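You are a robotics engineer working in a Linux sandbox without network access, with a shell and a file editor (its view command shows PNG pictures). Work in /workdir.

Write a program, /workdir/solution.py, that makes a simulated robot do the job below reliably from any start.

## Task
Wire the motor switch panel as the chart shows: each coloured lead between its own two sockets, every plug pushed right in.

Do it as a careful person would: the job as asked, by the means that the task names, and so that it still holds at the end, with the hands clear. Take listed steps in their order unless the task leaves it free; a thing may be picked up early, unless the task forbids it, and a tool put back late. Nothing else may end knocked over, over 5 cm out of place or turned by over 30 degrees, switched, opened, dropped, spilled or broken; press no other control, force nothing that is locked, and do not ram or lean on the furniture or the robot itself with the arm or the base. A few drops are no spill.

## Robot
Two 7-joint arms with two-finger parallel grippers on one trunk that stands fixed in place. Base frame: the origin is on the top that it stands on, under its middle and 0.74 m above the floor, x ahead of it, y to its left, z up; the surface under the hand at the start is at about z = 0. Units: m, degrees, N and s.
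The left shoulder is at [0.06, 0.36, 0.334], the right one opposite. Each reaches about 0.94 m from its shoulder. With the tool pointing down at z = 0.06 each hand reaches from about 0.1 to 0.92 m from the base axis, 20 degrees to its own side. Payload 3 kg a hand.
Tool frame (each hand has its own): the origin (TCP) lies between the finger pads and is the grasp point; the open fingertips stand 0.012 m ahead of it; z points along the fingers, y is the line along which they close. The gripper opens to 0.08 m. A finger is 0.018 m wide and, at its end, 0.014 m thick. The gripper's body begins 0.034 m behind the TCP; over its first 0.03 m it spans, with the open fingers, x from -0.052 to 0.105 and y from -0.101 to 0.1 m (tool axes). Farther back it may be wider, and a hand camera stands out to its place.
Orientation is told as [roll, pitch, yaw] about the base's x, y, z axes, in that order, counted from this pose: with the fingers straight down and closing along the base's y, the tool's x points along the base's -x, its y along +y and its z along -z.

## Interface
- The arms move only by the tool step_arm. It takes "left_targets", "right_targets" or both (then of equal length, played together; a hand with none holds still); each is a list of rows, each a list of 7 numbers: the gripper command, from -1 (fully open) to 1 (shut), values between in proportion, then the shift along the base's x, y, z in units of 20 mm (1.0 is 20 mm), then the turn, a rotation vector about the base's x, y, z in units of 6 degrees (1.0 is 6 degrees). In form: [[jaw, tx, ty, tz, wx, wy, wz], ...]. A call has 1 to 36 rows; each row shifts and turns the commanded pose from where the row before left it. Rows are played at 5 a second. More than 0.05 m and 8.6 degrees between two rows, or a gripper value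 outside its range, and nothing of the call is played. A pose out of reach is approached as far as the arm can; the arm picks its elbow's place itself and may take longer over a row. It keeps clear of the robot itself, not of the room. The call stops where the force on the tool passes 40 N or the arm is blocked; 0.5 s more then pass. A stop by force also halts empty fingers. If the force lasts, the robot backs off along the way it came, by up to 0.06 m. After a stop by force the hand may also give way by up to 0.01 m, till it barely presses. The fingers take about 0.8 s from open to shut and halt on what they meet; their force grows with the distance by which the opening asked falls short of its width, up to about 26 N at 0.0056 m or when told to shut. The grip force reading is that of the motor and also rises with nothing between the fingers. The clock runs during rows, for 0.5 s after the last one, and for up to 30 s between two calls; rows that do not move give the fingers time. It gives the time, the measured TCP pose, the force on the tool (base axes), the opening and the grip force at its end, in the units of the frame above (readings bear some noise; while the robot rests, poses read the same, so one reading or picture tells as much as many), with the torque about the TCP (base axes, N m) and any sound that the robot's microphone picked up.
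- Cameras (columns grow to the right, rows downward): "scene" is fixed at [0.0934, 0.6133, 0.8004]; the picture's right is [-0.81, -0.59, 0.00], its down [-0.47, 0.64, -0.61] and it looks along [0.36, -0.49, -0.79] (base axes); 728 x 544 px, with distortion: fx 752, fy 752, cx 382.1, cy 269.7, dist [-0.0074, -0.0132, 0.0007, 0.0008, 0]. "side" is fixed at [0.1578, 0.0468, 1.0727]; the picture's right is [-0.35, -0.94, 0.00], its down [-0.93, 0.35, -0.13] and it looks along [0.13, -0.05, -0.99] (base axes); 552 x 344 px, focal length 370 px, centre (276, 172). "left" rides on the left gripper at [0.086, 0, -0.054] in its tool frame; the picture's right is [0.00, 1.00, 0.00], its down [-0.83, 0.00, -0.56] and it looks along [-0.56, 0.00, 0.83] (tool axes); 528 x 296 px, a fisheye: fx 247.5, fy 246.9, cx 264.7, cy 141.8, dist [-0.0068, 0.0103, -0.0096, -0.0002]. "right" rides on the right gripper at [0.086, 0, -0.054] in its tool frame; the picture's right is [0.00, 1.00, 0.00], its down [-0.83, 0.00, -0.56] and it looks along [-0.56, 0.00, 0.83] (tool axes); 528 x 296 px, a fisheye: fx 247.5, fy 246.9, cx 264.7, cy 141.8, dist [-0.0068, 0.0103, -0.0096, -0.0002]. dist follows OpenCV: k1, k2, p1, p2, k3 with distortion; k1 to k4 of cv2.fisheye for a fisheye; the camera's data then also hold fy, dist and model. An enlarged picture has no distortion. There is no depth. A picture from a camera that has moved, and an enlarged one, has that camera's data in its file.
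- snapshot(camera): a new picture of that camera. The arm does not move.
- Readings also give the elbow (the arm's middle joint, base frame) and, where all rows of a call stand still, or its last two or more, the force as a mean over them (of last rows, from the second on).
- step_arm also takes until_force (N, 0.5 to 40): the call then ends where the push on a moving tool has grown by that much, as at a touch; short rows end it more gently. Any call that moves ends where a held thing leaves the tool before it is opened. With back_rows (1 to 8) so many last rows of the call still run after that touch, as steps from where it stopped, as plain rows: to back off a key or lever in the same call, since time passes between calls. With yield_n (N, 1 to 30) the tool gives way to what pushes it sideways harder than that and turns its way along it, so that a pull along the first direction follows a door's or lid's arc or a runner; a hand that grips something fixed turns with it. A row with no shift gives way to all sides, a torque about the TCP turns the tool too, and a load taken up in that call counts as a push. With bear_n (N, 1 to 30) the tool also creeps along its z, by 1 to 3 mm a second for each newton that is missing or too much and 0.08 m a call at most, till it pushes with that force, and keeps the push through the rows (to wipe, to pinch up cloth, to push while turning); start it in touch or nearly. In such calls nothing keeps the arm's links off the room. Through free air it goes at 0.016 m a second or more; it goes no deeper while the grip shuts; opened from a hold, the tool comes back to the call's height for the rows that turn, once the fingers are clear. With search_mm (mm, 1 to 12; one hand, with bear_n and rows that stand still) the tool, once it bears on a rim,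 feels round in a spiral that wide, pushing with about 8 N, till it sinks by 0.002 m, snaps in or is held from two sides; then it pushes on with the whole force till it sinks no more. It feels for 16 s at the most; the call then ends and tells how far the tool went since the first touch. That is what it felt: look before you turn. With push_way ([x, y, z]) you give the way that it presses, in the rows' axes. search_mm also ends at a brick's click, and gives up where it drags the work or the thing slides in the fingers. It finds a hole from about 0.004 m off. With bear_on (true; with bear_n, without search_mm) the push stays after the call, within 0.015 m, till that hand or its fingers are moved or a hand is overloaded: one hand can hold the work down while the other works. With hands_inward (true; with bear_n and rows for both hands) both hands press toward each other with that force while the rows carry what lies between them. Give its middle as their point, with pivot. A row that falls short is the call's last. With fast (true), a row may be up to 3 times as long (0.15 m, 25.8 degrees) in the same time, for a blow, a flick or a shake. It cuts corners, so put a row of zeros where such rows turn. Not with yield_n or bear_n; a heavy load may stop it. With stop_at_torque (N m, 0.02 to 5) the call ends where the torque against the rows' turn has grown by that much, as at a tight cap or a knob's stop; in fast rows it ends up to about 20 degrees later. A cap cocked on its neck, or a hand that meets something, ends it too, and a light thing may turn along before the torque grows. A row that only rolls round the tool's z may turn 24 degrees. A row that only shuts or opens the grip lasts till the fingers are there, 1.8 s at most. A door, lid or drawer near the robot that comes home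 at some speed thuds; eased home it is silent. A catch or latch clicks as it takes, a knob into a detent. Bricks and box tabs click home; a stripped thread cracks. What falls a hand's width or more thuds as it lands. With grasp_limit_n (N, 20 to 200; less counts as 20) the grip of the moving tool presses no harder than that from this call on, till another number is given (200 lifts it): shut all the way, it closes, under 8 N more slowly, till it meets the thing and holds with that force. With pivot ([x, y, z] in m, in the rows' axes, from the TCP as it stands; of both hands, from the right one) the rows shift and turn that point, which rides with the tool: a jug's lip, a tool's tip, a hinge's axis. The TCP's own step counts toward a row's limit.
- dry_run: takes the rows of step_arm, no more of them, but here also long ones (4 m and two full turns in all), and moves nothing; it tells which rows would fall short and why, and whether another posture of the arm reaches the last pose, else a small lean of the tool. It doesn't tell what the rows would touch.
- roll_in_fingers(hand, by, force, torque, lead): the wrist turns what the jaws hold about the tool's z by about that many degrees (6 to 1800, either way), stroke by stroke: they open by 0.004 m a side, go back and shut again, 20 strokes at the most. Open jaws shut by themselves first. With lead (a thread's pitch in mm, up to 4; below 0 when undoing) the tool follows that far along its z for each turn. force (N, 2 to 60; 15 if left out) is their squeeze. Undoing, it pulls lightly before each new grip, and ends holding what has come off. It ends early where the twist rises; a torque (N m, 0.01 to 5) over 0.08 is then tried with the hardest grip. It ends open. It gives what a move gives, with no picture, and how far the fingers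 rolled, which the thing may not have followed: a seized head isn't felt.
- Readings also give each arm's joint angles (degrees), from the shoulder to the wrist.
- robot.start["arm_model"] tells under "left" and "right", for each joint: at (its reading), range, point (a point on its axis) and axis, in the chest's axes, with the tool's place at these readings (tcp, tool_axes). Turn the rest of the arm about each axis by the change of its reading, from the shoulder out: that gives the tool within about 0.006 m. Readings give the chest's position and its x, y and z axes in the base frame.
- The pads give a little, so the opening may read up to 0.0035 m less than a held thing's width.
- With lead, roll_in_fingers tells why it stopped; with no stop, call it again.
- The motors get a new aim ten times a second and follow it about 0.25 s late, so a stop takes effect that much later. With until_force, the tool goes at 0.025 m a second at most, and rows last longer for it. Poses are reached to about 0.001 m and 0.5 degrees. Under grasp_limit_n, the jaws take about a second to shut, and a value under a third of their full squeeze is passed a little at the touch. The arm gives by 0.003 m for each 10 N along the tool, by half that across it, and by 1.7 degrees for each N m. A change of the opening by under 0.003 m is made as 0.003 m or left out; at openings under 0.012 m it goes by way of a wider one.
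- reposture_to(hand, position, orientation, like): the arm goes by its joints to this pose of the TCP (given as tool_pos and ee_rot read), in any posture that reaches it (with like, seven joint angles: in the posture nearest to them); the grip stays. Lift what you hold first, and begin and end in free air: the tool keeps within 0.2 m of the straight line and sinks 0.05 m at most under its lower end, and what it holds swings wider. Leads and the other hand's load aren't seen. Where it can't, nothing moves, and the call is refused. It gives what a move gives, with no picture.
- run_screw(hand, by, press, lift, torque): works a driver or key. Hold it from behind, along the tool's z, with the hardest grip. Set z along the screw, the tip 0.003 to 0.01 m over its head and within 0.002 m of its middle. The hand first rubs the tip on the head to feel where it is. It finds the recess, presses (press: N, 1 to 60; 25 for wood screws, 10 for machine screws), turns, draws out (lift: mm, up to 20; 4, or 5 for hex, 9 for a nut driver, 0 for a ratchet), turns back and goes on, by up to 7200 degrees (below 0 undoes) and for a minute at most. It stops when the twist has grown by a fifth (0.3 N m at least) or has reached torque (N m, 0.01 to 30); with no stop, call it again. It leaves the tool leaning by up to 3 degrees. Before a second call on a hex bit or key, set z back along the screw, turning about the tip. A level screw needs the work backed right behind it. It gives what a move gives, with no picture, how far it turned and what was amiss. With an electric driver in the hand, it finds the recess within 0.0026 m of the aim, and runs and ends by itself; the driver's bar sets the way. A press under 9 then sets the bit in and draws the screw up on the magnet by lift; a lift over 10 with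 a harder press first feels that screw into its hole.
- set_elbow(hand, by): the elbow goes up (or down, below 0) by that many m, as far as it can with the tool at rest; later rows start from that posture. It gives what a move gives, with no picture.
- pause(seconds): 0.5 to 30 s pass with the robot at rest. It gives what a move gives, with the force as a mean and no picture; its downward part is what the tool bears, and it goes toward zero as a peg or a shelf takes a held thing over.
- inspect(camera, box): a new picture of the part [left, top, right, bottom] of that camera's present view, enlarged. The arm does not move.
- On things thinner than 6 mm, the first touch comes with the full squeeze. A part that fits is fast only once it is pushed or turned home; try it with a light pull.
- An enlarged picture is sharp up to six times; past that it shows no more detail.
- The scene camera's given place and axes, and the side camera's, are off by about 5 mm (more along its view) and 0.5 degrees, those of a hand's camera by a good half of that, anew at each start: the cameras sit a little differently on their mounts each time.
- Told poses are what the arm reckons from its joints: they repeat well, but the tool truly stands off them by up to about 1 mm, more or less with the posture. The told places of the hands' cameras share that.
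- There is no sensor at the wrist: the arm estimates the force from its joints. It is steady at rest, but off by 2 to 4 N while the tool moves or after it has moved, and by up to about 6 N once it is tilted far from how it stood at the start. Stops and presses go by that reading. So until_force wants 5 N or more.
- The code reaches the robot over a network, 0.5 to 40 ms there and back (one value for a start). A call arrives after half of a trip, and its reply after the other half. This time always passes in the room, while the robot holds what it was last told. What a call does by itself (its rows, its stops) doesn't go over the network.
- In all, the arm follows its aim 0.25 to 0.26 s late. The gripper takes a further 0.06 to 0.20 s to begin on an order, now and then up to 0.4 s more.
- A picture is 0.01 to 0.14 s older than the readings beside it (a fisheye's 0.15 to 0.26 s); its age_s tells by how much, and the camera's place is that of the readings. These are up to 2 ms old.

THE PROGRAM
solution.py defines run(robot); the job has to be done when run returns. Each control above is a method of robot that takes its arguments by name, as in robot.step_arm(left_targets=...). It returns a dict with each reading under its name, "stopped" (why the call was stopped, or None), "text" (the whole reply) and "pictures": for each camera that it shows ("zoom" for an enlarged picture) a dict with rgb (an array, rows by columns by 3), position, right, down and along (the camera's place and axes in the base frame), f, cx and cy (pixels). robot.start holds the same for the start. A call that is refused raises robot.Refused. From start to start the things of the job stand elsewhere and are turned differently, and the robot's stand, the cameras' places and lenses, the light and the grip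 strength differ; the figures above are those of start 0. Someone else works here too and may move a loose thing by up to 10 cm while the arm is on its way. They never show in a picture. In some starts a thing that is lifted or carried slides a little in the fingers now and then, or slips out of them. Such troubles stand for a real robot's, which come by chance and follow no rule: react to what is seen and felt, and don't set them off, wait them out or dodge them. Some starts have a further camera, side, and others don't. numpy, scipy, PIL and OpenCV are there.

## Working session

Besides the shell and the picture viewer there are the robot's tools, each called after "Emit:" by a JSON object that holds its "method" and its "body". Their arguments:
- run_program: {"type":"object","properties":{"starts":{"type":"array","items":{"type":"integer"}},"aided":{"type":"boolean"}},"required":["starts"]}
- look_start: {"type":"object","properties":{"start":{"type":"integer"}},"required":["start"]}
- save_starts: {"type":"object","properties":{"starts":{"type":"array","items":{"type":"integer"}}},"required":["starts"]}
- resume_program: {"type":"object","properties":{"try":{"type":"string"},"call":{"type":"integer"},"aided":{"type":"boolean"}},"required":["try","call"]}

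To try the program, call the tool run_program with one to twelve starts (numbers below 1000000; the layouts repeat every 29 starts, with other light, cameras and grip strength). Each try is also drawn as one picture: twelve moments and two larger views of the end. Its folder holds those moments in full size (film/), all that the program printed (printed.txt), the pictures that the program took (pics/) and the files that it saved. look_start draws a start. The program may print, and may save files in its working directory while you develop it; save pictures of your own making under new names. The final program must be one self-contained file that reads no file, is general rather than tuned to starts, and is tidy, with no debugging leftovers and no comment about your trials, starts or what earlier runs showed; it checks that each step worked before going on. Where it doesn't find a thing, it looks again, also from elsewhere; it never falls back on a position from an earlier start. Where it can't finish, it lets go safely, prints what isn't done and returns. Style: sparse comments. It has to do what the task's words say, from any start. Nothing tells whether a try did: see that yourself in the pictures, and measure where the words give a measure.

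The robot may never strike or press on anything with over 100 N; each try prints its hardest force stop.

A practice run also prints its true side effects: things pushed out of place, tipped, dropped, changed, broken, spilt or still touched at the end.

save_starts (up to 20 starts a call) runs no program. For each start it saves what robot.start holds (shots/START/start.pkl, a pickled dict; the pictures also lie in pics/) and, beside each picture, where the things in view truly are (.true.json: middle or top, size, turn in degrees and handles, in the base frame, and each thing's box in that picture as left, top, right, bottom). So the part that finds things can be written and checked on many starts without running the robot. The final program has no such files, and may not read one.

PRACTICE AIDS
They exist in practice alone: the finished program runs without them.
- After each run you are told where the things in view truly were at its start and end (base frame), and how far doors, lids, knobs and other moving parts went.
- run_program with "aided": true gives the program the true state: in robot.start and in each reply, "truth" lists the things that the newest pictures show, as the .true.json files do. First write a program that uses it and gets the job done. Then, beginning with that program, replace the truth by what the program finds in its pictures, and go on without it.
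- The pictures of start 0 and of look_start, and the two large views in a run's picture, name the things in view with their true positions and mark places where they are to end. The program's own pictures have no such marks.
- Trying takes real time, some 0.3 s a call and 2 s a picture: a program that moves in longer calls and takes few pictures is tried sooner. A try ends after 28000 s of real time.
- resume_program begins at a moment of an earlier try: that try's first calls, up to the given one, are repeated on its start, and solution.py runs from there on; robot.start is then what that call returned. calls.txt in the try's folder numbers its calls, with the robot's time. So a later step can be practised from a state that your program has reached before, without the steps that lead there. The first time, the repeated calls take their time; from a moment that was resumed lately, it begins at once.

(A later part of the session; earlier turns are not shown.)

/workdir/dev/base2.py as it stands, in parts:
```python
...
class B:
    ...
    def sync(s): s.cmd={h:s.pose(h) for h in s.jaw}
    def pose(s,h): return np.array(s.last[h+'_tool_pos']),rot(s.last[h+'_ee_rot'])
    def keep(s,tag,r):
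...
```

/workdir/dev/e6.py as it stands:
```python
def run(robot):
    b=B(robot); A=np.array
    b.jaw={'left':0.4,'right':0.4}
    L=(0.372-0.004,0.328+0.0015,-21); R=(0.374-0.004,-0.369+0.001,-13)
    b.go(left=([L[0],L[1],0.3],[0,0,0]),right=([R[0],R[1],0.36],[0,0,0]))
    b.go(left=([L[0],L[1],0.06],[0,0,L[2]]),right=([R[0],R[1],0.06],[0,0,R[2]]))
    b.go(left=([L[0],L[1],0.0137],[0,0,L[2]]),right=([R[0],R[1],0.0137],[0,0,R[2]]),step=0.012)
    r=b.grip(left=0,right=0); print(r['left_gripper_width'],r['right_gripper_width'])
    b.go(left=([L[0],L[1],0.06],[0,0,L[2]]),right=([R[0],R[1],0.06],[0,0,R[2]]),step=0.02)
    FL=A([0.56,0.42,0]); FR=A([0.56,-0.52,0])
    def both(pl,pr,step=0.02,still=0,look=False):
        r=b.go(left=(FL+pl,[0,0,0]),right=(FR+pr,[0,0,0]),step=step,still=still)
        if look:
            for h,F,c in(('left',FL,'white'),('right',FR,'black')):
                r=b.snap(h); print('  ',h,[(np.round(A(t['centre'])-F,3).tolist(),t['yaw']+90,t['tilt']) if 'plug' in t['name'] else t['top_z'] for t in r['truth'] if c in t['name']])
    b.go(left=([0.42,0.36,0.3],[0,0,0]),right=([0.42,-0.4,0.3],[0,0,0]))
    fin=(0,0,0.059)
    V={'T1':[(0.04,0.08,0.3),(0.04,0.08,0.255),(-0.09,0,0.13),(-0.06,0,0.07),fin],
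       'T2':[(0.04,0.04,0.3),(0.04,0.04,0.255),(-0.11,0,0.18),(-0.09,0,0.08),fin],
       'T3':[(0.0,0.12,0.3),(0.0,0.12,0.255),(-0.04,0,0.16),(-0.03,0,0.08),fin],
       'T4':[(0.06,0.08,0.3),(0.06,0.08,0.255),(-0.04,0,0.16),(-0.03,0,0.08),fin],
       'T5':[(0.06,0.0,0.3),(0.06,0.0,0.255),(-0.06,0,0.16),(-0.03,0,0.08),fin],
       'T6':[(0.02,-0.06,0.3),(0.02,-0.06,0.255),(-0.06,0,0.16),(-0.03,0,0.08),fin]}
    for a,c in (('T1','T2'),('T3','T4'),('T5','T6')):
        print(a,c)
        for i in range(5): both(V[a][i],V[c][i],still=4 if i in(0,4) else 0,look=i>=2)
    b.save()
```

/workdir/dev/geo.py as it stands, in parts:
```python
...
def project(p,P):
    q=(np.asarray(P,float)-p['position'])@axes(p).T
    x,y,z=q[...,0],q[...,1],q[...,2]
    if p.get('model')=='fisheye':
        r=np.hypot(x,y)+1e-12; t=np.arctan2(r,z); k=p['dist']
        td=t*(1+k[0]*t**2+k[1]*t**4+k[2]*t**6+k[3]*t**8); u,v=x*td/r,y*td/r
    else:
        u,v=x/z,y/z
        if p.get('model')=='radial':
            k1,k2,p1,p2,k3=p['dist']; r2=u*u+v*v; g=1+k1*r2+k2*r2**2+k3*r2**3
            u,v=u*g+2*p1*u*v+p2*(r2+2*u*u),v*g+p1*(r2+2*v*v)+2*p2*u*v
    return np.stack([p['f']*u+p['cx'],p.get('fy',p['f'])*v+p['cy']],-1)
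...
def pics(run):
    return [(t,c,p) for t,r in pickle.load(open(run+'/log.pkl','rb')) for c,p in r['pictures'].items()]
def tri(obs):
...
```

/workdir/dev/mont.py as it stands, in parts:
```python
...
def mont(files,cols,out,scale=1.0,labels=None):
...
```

View /workdir/tmp/a.png

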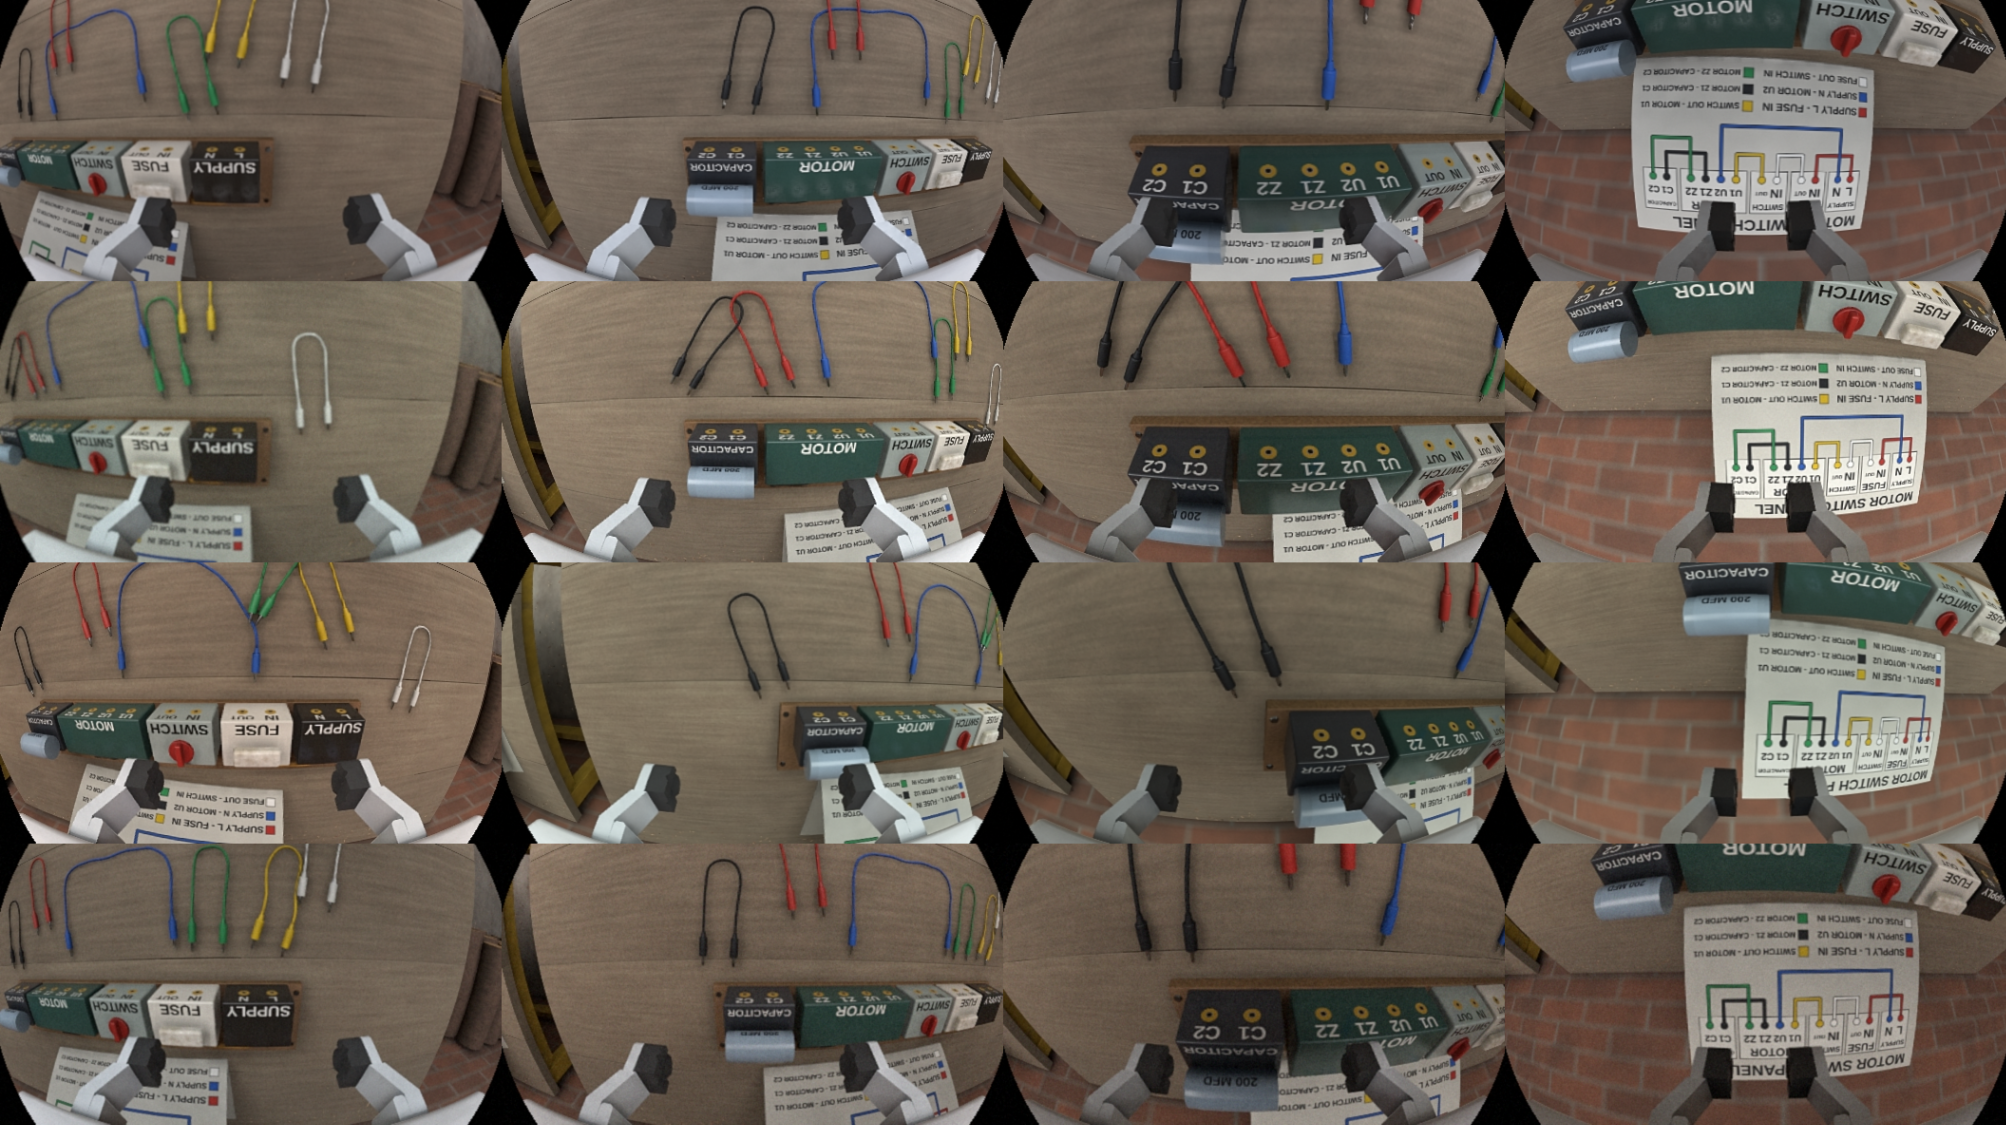

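View /workdir/tmp/b.png

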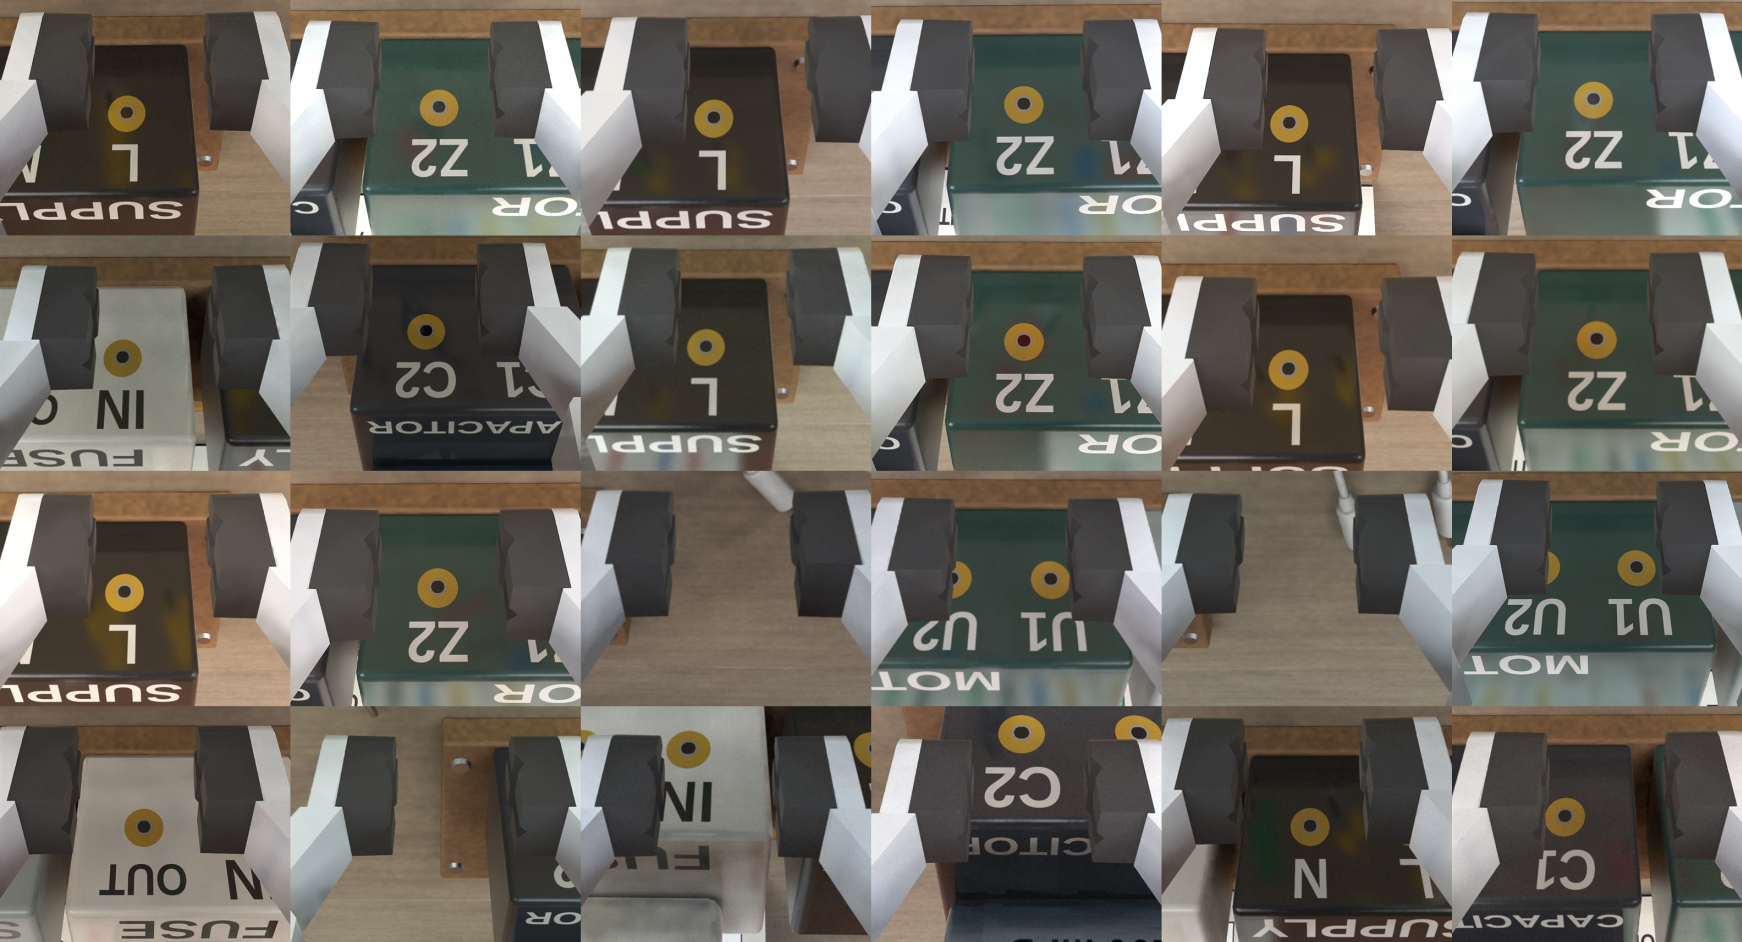

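```bash
cd /workdir; cat > tmp/fing.py <<'E'
import sys; sys.path.insert(0,'dev')
from geo import *; from mont import mont
from scipy.spatial.transform import Rotation as Rot
np.set_printoptions(precision=2,suppress=True,linewidth=160)
R0=np.diag([-1.,1,-1])
def rot(rpy): return Rot.from_euler('xyz',rpy,degrees=True).as_matrix()@R0
S=(0,4,5,7,8,16,19,24,25,26,27,28)
def rect(p,pos,R,side,w,s=0.0001):
    y=side*(w/2+np.arange(-100,300)*s); z=np.arange(-220,220)*s
    Q=np.stack([np.full((len(z),len(y)),0.009),y[None]+0*z[:,None],z[:,None]+0*y[None]],-1)@R.T+pos
    uv=project(p,Q).astype(np.float32)
    return cv2.remap(cv2.cvtColor(p['rgb'],cv2.COLOR_RGB2GRAY),uv[...,0],uv[...,1],cv2.INTER_LINEAR)
ims=[];W=[]
for s in S:
    L=pickle.load(open(f'runs/009_start{s}/log.pkl','rb'))
    for k,h in((5,'left'),(7,'right')):
        r=L[k][1]; st=r['state']; w=st[h+'_gripper_width']; W.append(w)
        p=r['pictures']['zoom']; pos=np.array(st[h+'_tool_pos']); R=rot(st[h+'_ee_rot'])
        if s<6: print(w,(p['position']-pos)@R*1000, (L[k-1][1]['pictures'][h]['position']-pos)@R*1000, L[k-1][1]['pictures'][h]['along']@R*100,L[k-1][1]['pictures'][h]['f'],p['f'])
        ims+=[rect(p,pos,R,sd,w) for sd in(-1,1)]
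T=ims[2][160:300,170:260]
al=[];sh=[]
for im in ims:
    m=cv2.matchTemplate(im,T,cv2.TM_CCOEFF_NORMED); j,l=np.unravel_index(m.argmax(),m.shape); sh.append((l-170,j-160))
print(np.array(sh).reshape(-1,4).T); mean=np.mean(sh,0); print(mean)
for im,d in zip(ims,sh): al.append(cv2.warpAffine(im,np.float32([[1,0,mean[0]-d[0]],[0,1,mean[1]-d[1]]]),im.shape[::-1]))
M=cv2.cvtColor(cv2.resize(np.mean(al,0).astype(np.uint8),None,fx=2,fy=2),cv2.COLOR_GRAY2BGR)
for u in range(0,800,100): cv2.line(M,(u,0),(u,880),(0,0,255),1); cv2.putText(M,'%d'%(u/20-10),(u+2,12),0,0.4,(0,255,255))
for v in range(40,880,100): cv2.line(M,(0,v),(800,v),(0,0,255),1); cv2.putText(M,'%d'%(v/20-22),(2,v-2),0,0.4,(0,255,255))
cv2.imwrite('tmp/a.png',M)
A=np.mean(al,0)
for z in range(-14,12,1):
    row=A[220+z*10]; g=np.diff(row); i=g[110:300].argmax()+110; print(z,(i+0.5-100)/10,end=' | ')
print()
for y in (8.2,8.6,9):
    col=A[:,int(100+y*10)]; g=-np.diff(col); i=g[100:330].argmax()+100; print(y,(i+.5-220)/10)
E
python3 tmp/fing.py
```

```text
0.0245 [ 85.01  -0.16 -53.95] [ 85.01  -0.16 -53.95] [-56.25  -0.07  82.68] 247.5 877.9
0.0245 [ 85.5   0.4 -54.2] [ 85.5   0.4 -54.2] [-56.16  -0.04  82.74] 247.5 877.9
0.0246 [ 86.52   0.65 -53.95] [ 86.52   0.65 -53.95] [-56.24  -0.09  82.69] 247.5 877.9
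0.0234 [ 86.71  -0.16 -54.2 ] [ 86.71  -0.16 -54.2 ] [-56.25  -0.15  82.68] 247.5 877.9
0.0237 [ 87.31  -0.3  -53.81] [ 87.31  -0.3  -53.81] [-56.13   0.02  82.76] 247.5 877.9
0.0244 [ 86.61  -1.01 -54.06] [ 86.61  -1.01 -54.06] [-56.21  -0.03  82.71] 247.5 877.9
[[   3    0  -25   -4  -15   29   -3   24  -11  -11  -12   24   13   17   17   30   21   -1 -144  -36   34  -15   33    8]
 [  15    0    6   16   -3   37  -61   57   21    9  -37   42   -6  -23   15   12   56   43 -107  -13   39  -35   73  -14]
 [   6   -3 -107   28   29   -8   13  -31   20   34 -114    8   14   11   20  -13   -5   14   12   38  -27   17   13   27]
 [  29    2  -83   65   77   23   40   31   43   66 -129   14   47   18   70  -26  -56   48   -3   79  -17   31   40   86]]
[-0.58 13.27]
-14 3.65 | -13 4.05 | -12 4.15 | -11 4.55 | -10 4.85 | -9 8.15 | -8 8.15 | -7 8.15 | -6 8.15 | -5 8.15 | -4 8.15 | -3 8.05 | -2 8.15 | -1 8.05 | 0 8.05 | 1 8.05 | 2 8.05 | 3 8.05 | 4 8.05 | 5 8.05 | 6 8.05 | 7 8.05 | 8 8.05 | 9 8.05 | 10 7.95 | 11 7.95 | 
8.2 10.15
8.6 10.15
9 9.25
```

View /workdir/tmp/a.png

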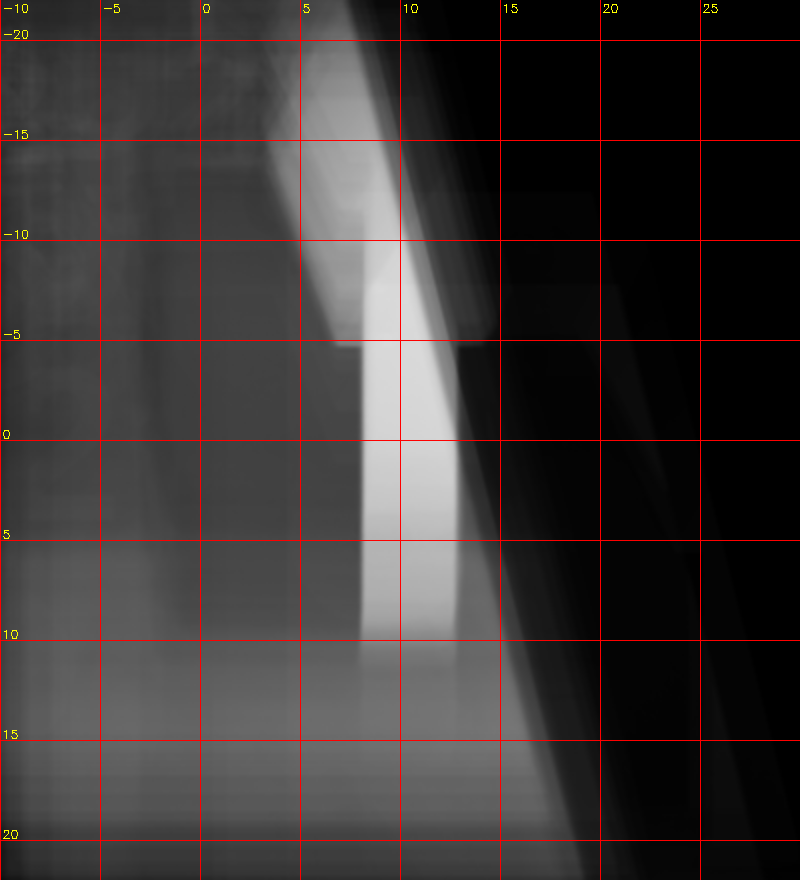

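```bash
cd /workdir; ls; ls dev tmp runs; cat dev/geo.py; cat dev/base2.py
```

```text
dev
pics
runs
shots
solution.py
start0
tmp
dev:
base.py
base2.py
e1.py
e2.py
e3.py
e4.py
e5.py
e6.py
e7.py
geo.py
mont.py

runs:
003_start0
004_start0
005_start0
006_start0
007_start0
008_start0
009_start0
009_start16
009_start19
009_start24
009_start25
009_start26
009_start27
009_start28
009_start4
009_start5
009_start7
009_start8

tmp:
a.png
b.png
ba.py
fing.py
t.py
import numpy as np, cv2, pickle
def axes(p): return np.array([p['right'],p['down'],p['along']],float)
def project(p,P):
    q=(np.asarray(P,float)-p['position'])@axes(p).T
    x,y,z=q[...,0],q[...,1],q[...,2]
    if p.get('model')=='fisheye':
        r=np.hypot(x,y)+1e-12; t=np.arctan2(r,z); k=p['dist']
        td=t*(1+k[0]*t**2+k[1]*t**4+k[2]*t**6+k[3]*t**8); u,v=x*td/r,y*td/r
    else:
        u,v=x/z,y/z
        if p.get('model')=='radial':
            k1,k2,p1,p2,k3=p['dist']; r2=u*u+v*v; g=1+k1*r2+k2*r2**2+k3*r2**3
            u,v=u*g+2*p1*u*v+p2*(r2+2*u*u),v*g+p1*(r2+2*v*v)+2*p2*u*v
    return np.stack([p['f']*u+p['cx'],p.get('fy',p['f'])*v+p['cy']],-1)
def ray(p,uv):
    uv=np.asarray(uv,float); u=(uv[...,0]-p['cx'])/p['f']; v=(uv[...,1]-p['cy'])/p.get('fy',p['f'])
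    if p.get('model')=='fisheye':
        td=np.hypot(u,v)+1e-12; t=td.copy(); k=p['dist']
        for _ in range(8): t=td/(1+k[0]*t**2+k[1]*t**4+k[2]*t**6+k[3]*t**8)
        d=np.stack([u/td*np.sin(t),v/td*np.sin(t),np.cos(t)],-1)
    else:
        d=np.stack([u,v,np.ones_like(u)],-1); d/=np.linalg.norm(d,axis=-1,keepdims=True)
    return d@axes(p)
def pics(run):
    return [(t,c,p) for t,r in pickle.load(open(run+'/log.pkl','rb')) for c,p in r['pictures'].items()]
def tri(obs):
    A=np.zeros((3,3)); b=np.zeros(3)
    for o,d in obs:
        M=np.eye(3)-np.outer(d,d); A+=M; b+=M@o
    X=np.linalg.solve(A,b)
    return X,[np.linalg.norm(np.cross(X-o,d)) for o,d in obs]
def save(f,rgb): cv2.imwrite(f,np.ascontiguousarray(rgb[...,::-1]) if rgb.ndim==3 else rgb)
import numpy as np, cv2, pickle
from scipy.spatial.transform import Rotation as Rot
R0=np.diag([-1.,1,-1])
def rot(rpy): return Rot.from_euler('xyz',rpy,degrees=True).as_matrix()@R0
class B:
    def __init__(s,robot):
        s.r=robot; s.last=robot.start; s.jaw={'left':-1,'right':-1}; s.log=[]; s.sync()
    def sync(s): s.cmd={h:s.pose(h) for h in s.jaw}
    def pose(s,h): return np.array(s.last[h+'_tool_pos']),rot(s.last[h+'_ee_rot'])
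    def keep(s,tag,r):
        r=dict(r); r['state']={k:v for k,v in s.last.items() if k not in('pictures','text','truth')}; s.log.append((tag,r)); return r
    def go(s,step=0.03,still=0,turn=7,kw={},**T):
        mv={};n=1
        for h,(p,rpy) in T.items():
            p0,R_=s.cmd[h]; R=rot(rpy); d=np.array(p)-p0; w=Rot.from_matrix(R@R_.T).as_rotvec(degrees=True); mv[h]=d,w
            n=int(max(n,np.ceil(np.linalg.norm(d)/step),np.ceil(np.linalg.norm(w)/turn))); s.cmd[h]=np.array(p,float),R
        rows={h+'_targets':[[float(v) for v in (s.jaw[h],*(d/n/0.02),*(w/n/6))]]*n+[[s.jaw[h],0,0,0,0,0,0]]*still for h,(d,w) in mv.items()}
        for i in range(0,n+still,36):
            s.last=s.r.step_arm(**{k:v[i:i+36] for k,v in rows.items()},**kw)
            if s.last['stopped']: print('STOP',s.last['stopped']); s.sync(); break
        for h in T:
            e=np.linalg.norm(s.pose(h)[0]-s.cmd[h][0])
            if e>0.003: print('SHORT',h,e,s.last['text'][-300:])
        return s.last
    def grip(s,**W):
        for h,w in W.items(): s.jaw[h]=1-2*w/0.08
        s.last=s.r.step_arm(**{h+'_targets':[[s.jaw[h],0,0,0,0,0,0]] for h in W}); return s.last
    def snap(s,c,tag=''): return s.keep(tag,s.r.snapshot(camera=c))
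    def zoom(s,c,box,tag=''): return s.keep(tag,s.r.inspect(camera=c,box=[int(b) for b in box]))
    def save(s): pickle.dump(s.log,open('log.pkl','wb'))
def show(r,col):
    return col+' '+' '.join(f"{t['centre']}y{t['yaw']+90:.0f}t{t['tilt']}" if 'plug' in t['name'] else f"[top {t['top_z']} c{t['centre']}]" for t in r['truth'] if col in t['name'])
```

```bash
cd /workdir; cat tmp/fing.py; cat dev/e7.py; cat dev/mont.py; cat shots/0/pics/*right*.true.json | head -c 3000
```

```text
import sys; sys.path.insert(0,'dev')
from geo import *; from mont import mont
from scipy.spatial.transform import Rotation as Rot
np.set_printoptions(precision=2,suppress=True,linewidth=160)
R0=np.diag([-1.,1,-1])
def rot(rpy): return Rot.from_euler('xyz',rpy,degrees=True).as_matrix()@R0
S=(0,4,5,7,8,16,19,24,25,26,27,28)
def rect(p,pos,R,side,w,s=0.0001):
    y=side*(w/2+np.arange(-100,300)*s); z=np.arange(-220,220)*s
    Q=np.stack([np.full((len(z),len(y)),0.009),y[None]+0*z[:,None],z[:,None]+0*y[None]],-1)@R.T+pos
    uv=project(p,Q).astype(np.float32)
    return cv2.remap(cv2.cvtColor(p['rgb'],cv2.COLOR_RGB2GRAY),uv[...,0],uv[...,1],cv2.INTER_LINEAR)
ims=[];W=[]
for s in S:
    L=pickle.load(open(f'runs/009_start{s}/log.pkl','rb'))
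    for k,h in((5,'left'),(7,'right')):
        r=L[k][1]; st=r['state']; w=st[h+'_gripper_width']; W.append(w)
        p=r['pictures']['zoom']; pos=np.array(st[h+'_tool_pos']); R=rot(st[h+'_ee_rot'])
        if s<6: print(w,(p['position']-pos)@R*1000, (L[k-1][1]['pictures'][h]['position']-pos)@R*1000, L[k-1][1]['pictures'][h]['along']@R*100,L[k-1][1]['pictures'][h]['f'],p['f'])
        ims+=[rect(p,pos,R,sd,w) for sd in(-1,1)]
T=ims[2][160:300,170:260]
al=[];sh=[]
for im in ims:
    m=cv2.matchTemplate(im,T,cv2.TM_CCOEFF_NORMED); j,l=np.unravel_index(m.argmax(),m.shape); sh.append((l-170,j-160))
print(np.array(sh).reshape(-1,4).T); mean=np.mean(sh,0); print(mean)
for im,d in zip(ims,sh): al.append(cv2.warpAffine(im,np.float32([[1,0,mean[0]-d[0]],[0,1,mean[1]-d[1]]]),im.shape[::-1]))
M=cv2.cvtColor(cv2.resize(np.mean(al,0).astype(np.uint8),None,fx=2,fy=2),cv2.COLOR_GRAY2BGR)
for u in range(0,800,100): cv2.line(M,(u,0),(u,880),(0,0,255),1); cv2.putText(M,'%d'%(u/20-10),(u+2,12),0,0.4,(0,255,255))
for v in range(40,880,100): cv2.line(M,(0,v),(800,v),(0,0,255),1); cv2.putText(M,'%d'%(v/20-22),(2,v-2),0,0.4,(0,255,255))
cv2.imwrite('tmp/a.png',M)
A=np.mean(al,0)
for z in range(-14,12,1):
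    row=A[220+z*10]; g=np.diff(row); i=g[110:300].argmax()+110; print(z,(i+0.5-100)/10,end=' | ')
print()
for y in (8.2,8.6,9):
    col=A[:,int(100+y*10)]; g=-np.diff(col); i=g[100:330].argmax()+100; print(y,(i+.5-220)/10)
def run(robot):
    b=B(robot)
    b.go(left=([0.37,0.24,0.27],[0,14,0]),right=([0.37,-0.24,0.27],[0,14,0]),still=2,step=0.04)
    for h in('left','right'): b.snap(h,'survey')
    b.go(left=([0.36,0.19,0.14],[0,-8,0]),right=([0.36,-0.21,0.14],[0,-8,0]),still=2,step=0.04)
    for h in('left','right'): b.snap(h,'panel')
    b.jaw={'left':0.4,'right':0.4}
    b.go(left=([0.33,0.23,0.10],[0,0,0]),right=([0.34,-0.2,0.10],[0,0,0]),still=4,step=0.04)
    for h in('left','right'): b.snap(h,'near'); b.zoom(h,[204,176,324,296],'fingers')
    b.go(left=([0.36,0.3,0.27],[0,0,0]),right=([0.42,-0.1,0.27],[0,-30,0]),still=2,step=0.04)
    b.snap('right','chart'); b.snap('left','survey0')
    b.save()
import sys,cv2,numpy as np
def mont(files,cols,out,scale=1.0,labels=None):
    ims=[cv2.imread(f) if isinstance(f,str) else f for f in files]
    h=max(i.shape[0] for i in ims if i is not None); w=max(i.shape[1] for i in ims if i is not None)
    rows=(len(ims)+cols-1)//cols
    M=np.zeros((rows*h,cols*w,3),np.uint8)
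    for k,i in enumerate(ims):
        if i is None: continue
        i=i.copy()
        if labels: cv2.putText(i,str(labels[k]),(5,20),0,0.7,(0,255,255),2)
        M[k//cols*h:k//cols*h+i.shape[0],k%cols*w:k%cols*w+i.shape[1]]=i
    if scale!=1: M=cv2.resize(M,None,fx=scale,fy=scale,interpolation=cv2.INTER_AREA if scale<1 else cv2.INTER_CUBIC)
    cv2.imwrite(out,M)
if __name__=='__main__':
    mont(sys.argv[4:],int(sys.argv[2]),sys.argv[1],float(sys.argv[3]),labels=[f.split('/')[-1][:12] if 'shots' not in f else f.split('/')[1] for f in sys.argv[4:]])
{"time_s": 0.0, "things": [{"name": "yellow link lead", "centre": [0.267, 0.234, 0.003], "corners": [[0.22, 0.224, 0.002], [0.324, 0.209, 0.006], [0.326, 0.255, 0.006], [0.222, 0.251, 0.002]], "top_z": 0.006, "box": [443, -92, 476, -65]}, {"name": "yellow plug", "centre": [0.35, 0.254, 0.006], "size": [0.012, 0.012, 0.052], "yaw": -92.0, "tilt": 90, "foot_top_z": [0.0, 0.012], "box": [450, -81, 487, -39]}, {"name": "yellow plug", "centre": [0.348, 0.208, 0.006], "size": [0.012, 0.012, 0.052], "yaw": -92.0, "tilt": 90, "foot_top_z": [0.0, 0.012], "box": [434, -90, 471, -49]}, {"name": "green link lead", "centre": [0.247, 0.145, 0.003], "corners": [[0.203, 0.135, 0.002], [0.3, 0.111, 0.006], [0.309, 0.156, 0.006], [0.206, 0.169, 0.002]], "top_z": 0.006, "box": [428, -100, 434, -96]}, {"name": "green plug", "centre": [0.332, 0.151, 0.006], "size": [0.012, 0.012, 0.052], "yaw": -102.0, "tilt": 90, "foot_top_z": [0.0, 0.012], "box": [409, -106, 451, -67]}, {"name": "green plug", "centre": [0.323, 0.106, 0.006], "size": [0.012, 0.012, 0.052], "yaw": -101.0, "tilt": 90, "foot_top_z": [0.0, 0.012], "box": [392, -114, 429, -81]}, {"name": "blue link lead", "centre": [0.26, -0.023, 0.003], "corners": [[0.224, -0.115, 0.002], [0.321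, -0.141, 0.006], [0.355, 0.071, 0.006], [0.257, 0.074, 0.002]], "top_z": 0.006, "box": [266, -135, 414, -86]}, {"name": "blue plug", "centre": [0.379, 0.068, 0.006], "size": [0.012, 0.012, 0.052], "yaw": -99.0, "tilt": 90, "foot_top_z": [0.0, 0.012], "box": [376, -98, 409, -63]}, {"name": "blue plug", "centre": [0.345, -0.145, 0.006], "size": [0.012, 0.012, 0.052], "yaw": -99.0, "tilt": 90, "foot_top_z": [0.0, 0.012], "box": [260, -128, 271, -104]}, {"name": "red link lead", "centre": [0.246, -0.251, 0.003], "corners": [[0.204, -0.245, 0.002], [0.212, -0.279, 0.002], [0.309, -0.258, 0.006], [0.297, -0.214, 0.006]], "top_z": 0.006, "box": [191, -129, 196, -126]}, {"name": "red plug", "centre": [0.32, -0.208, 0.006], "size": [0.012, 0.012, 0.052], "yaw": -75.0, "tilt": 90, "foot_top_z": [0.0, 0.012], "box": [213, -134, 234, -112]}, {"name": "red plug", "centre": [0.332, -0.252, 0.006], "size": [0.012, 0.012, 0.052], "yaw": -75.0, "tilt": 90, "foot_top_z": [0.0, 0.012], "box": [182, -130, 211, -102]}, {"name": "black link lead", "centre": [0.299, -0.327, 0.003], "corners": [[0.253, -0.332, 0.002], [0.351, -0.364, 0.006], [0.361, -0.319, 0.006], [0.264, -0.3, 0.002]], "top_z": 0.006, "box": [123, -125, 175, -85]}, {"name": "black plug", "centre": [0.385, -0.325, 0.006], "size": [0.012, 0.012, 0.052], "yaw": -103.0, "tilt": 90, "foot_top_z": [0.0, 0.012], "box": [144, -98, 166, -70]}, {"name": "black plug", "centre": [0.374, -0.369, 0.006], "size": [0.012, 0.012, 0.052], "yaw": -103.0, "tilt": 90, "foot_top_z": [0.0, 0.012], "box": [118, -97, 144, -65]}, {"name": "white link lead", "centre": [0.304, 0.38, 0.003], "corners": [[0.257, 0.382, 0.002], [0.35, 0.337, 0.006], [0.366, 0.38, 0.006], [0.272, 0.412, 0.002]], "top_z": 0.006, "bo
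```

```bash
cd /workdir; python3 - <<'E'
import sys; sys.path.insert(0,'dev')
from geo import *; from mont import mont
ims=[]
for s in (0,4,7,8,19,26):
    L=pickle.load(open(f'runs/009_start{s}/log.pkl','rb'))
    for k,h in ((0,'left'),(1,'right'),(2,'left')):
        ims.append(L[k][1]['pictures'][h]['rgb'][...,::-1])
mont(ims,3,'tmp/a.png',1.0)
E
```

```text
(no output)
```

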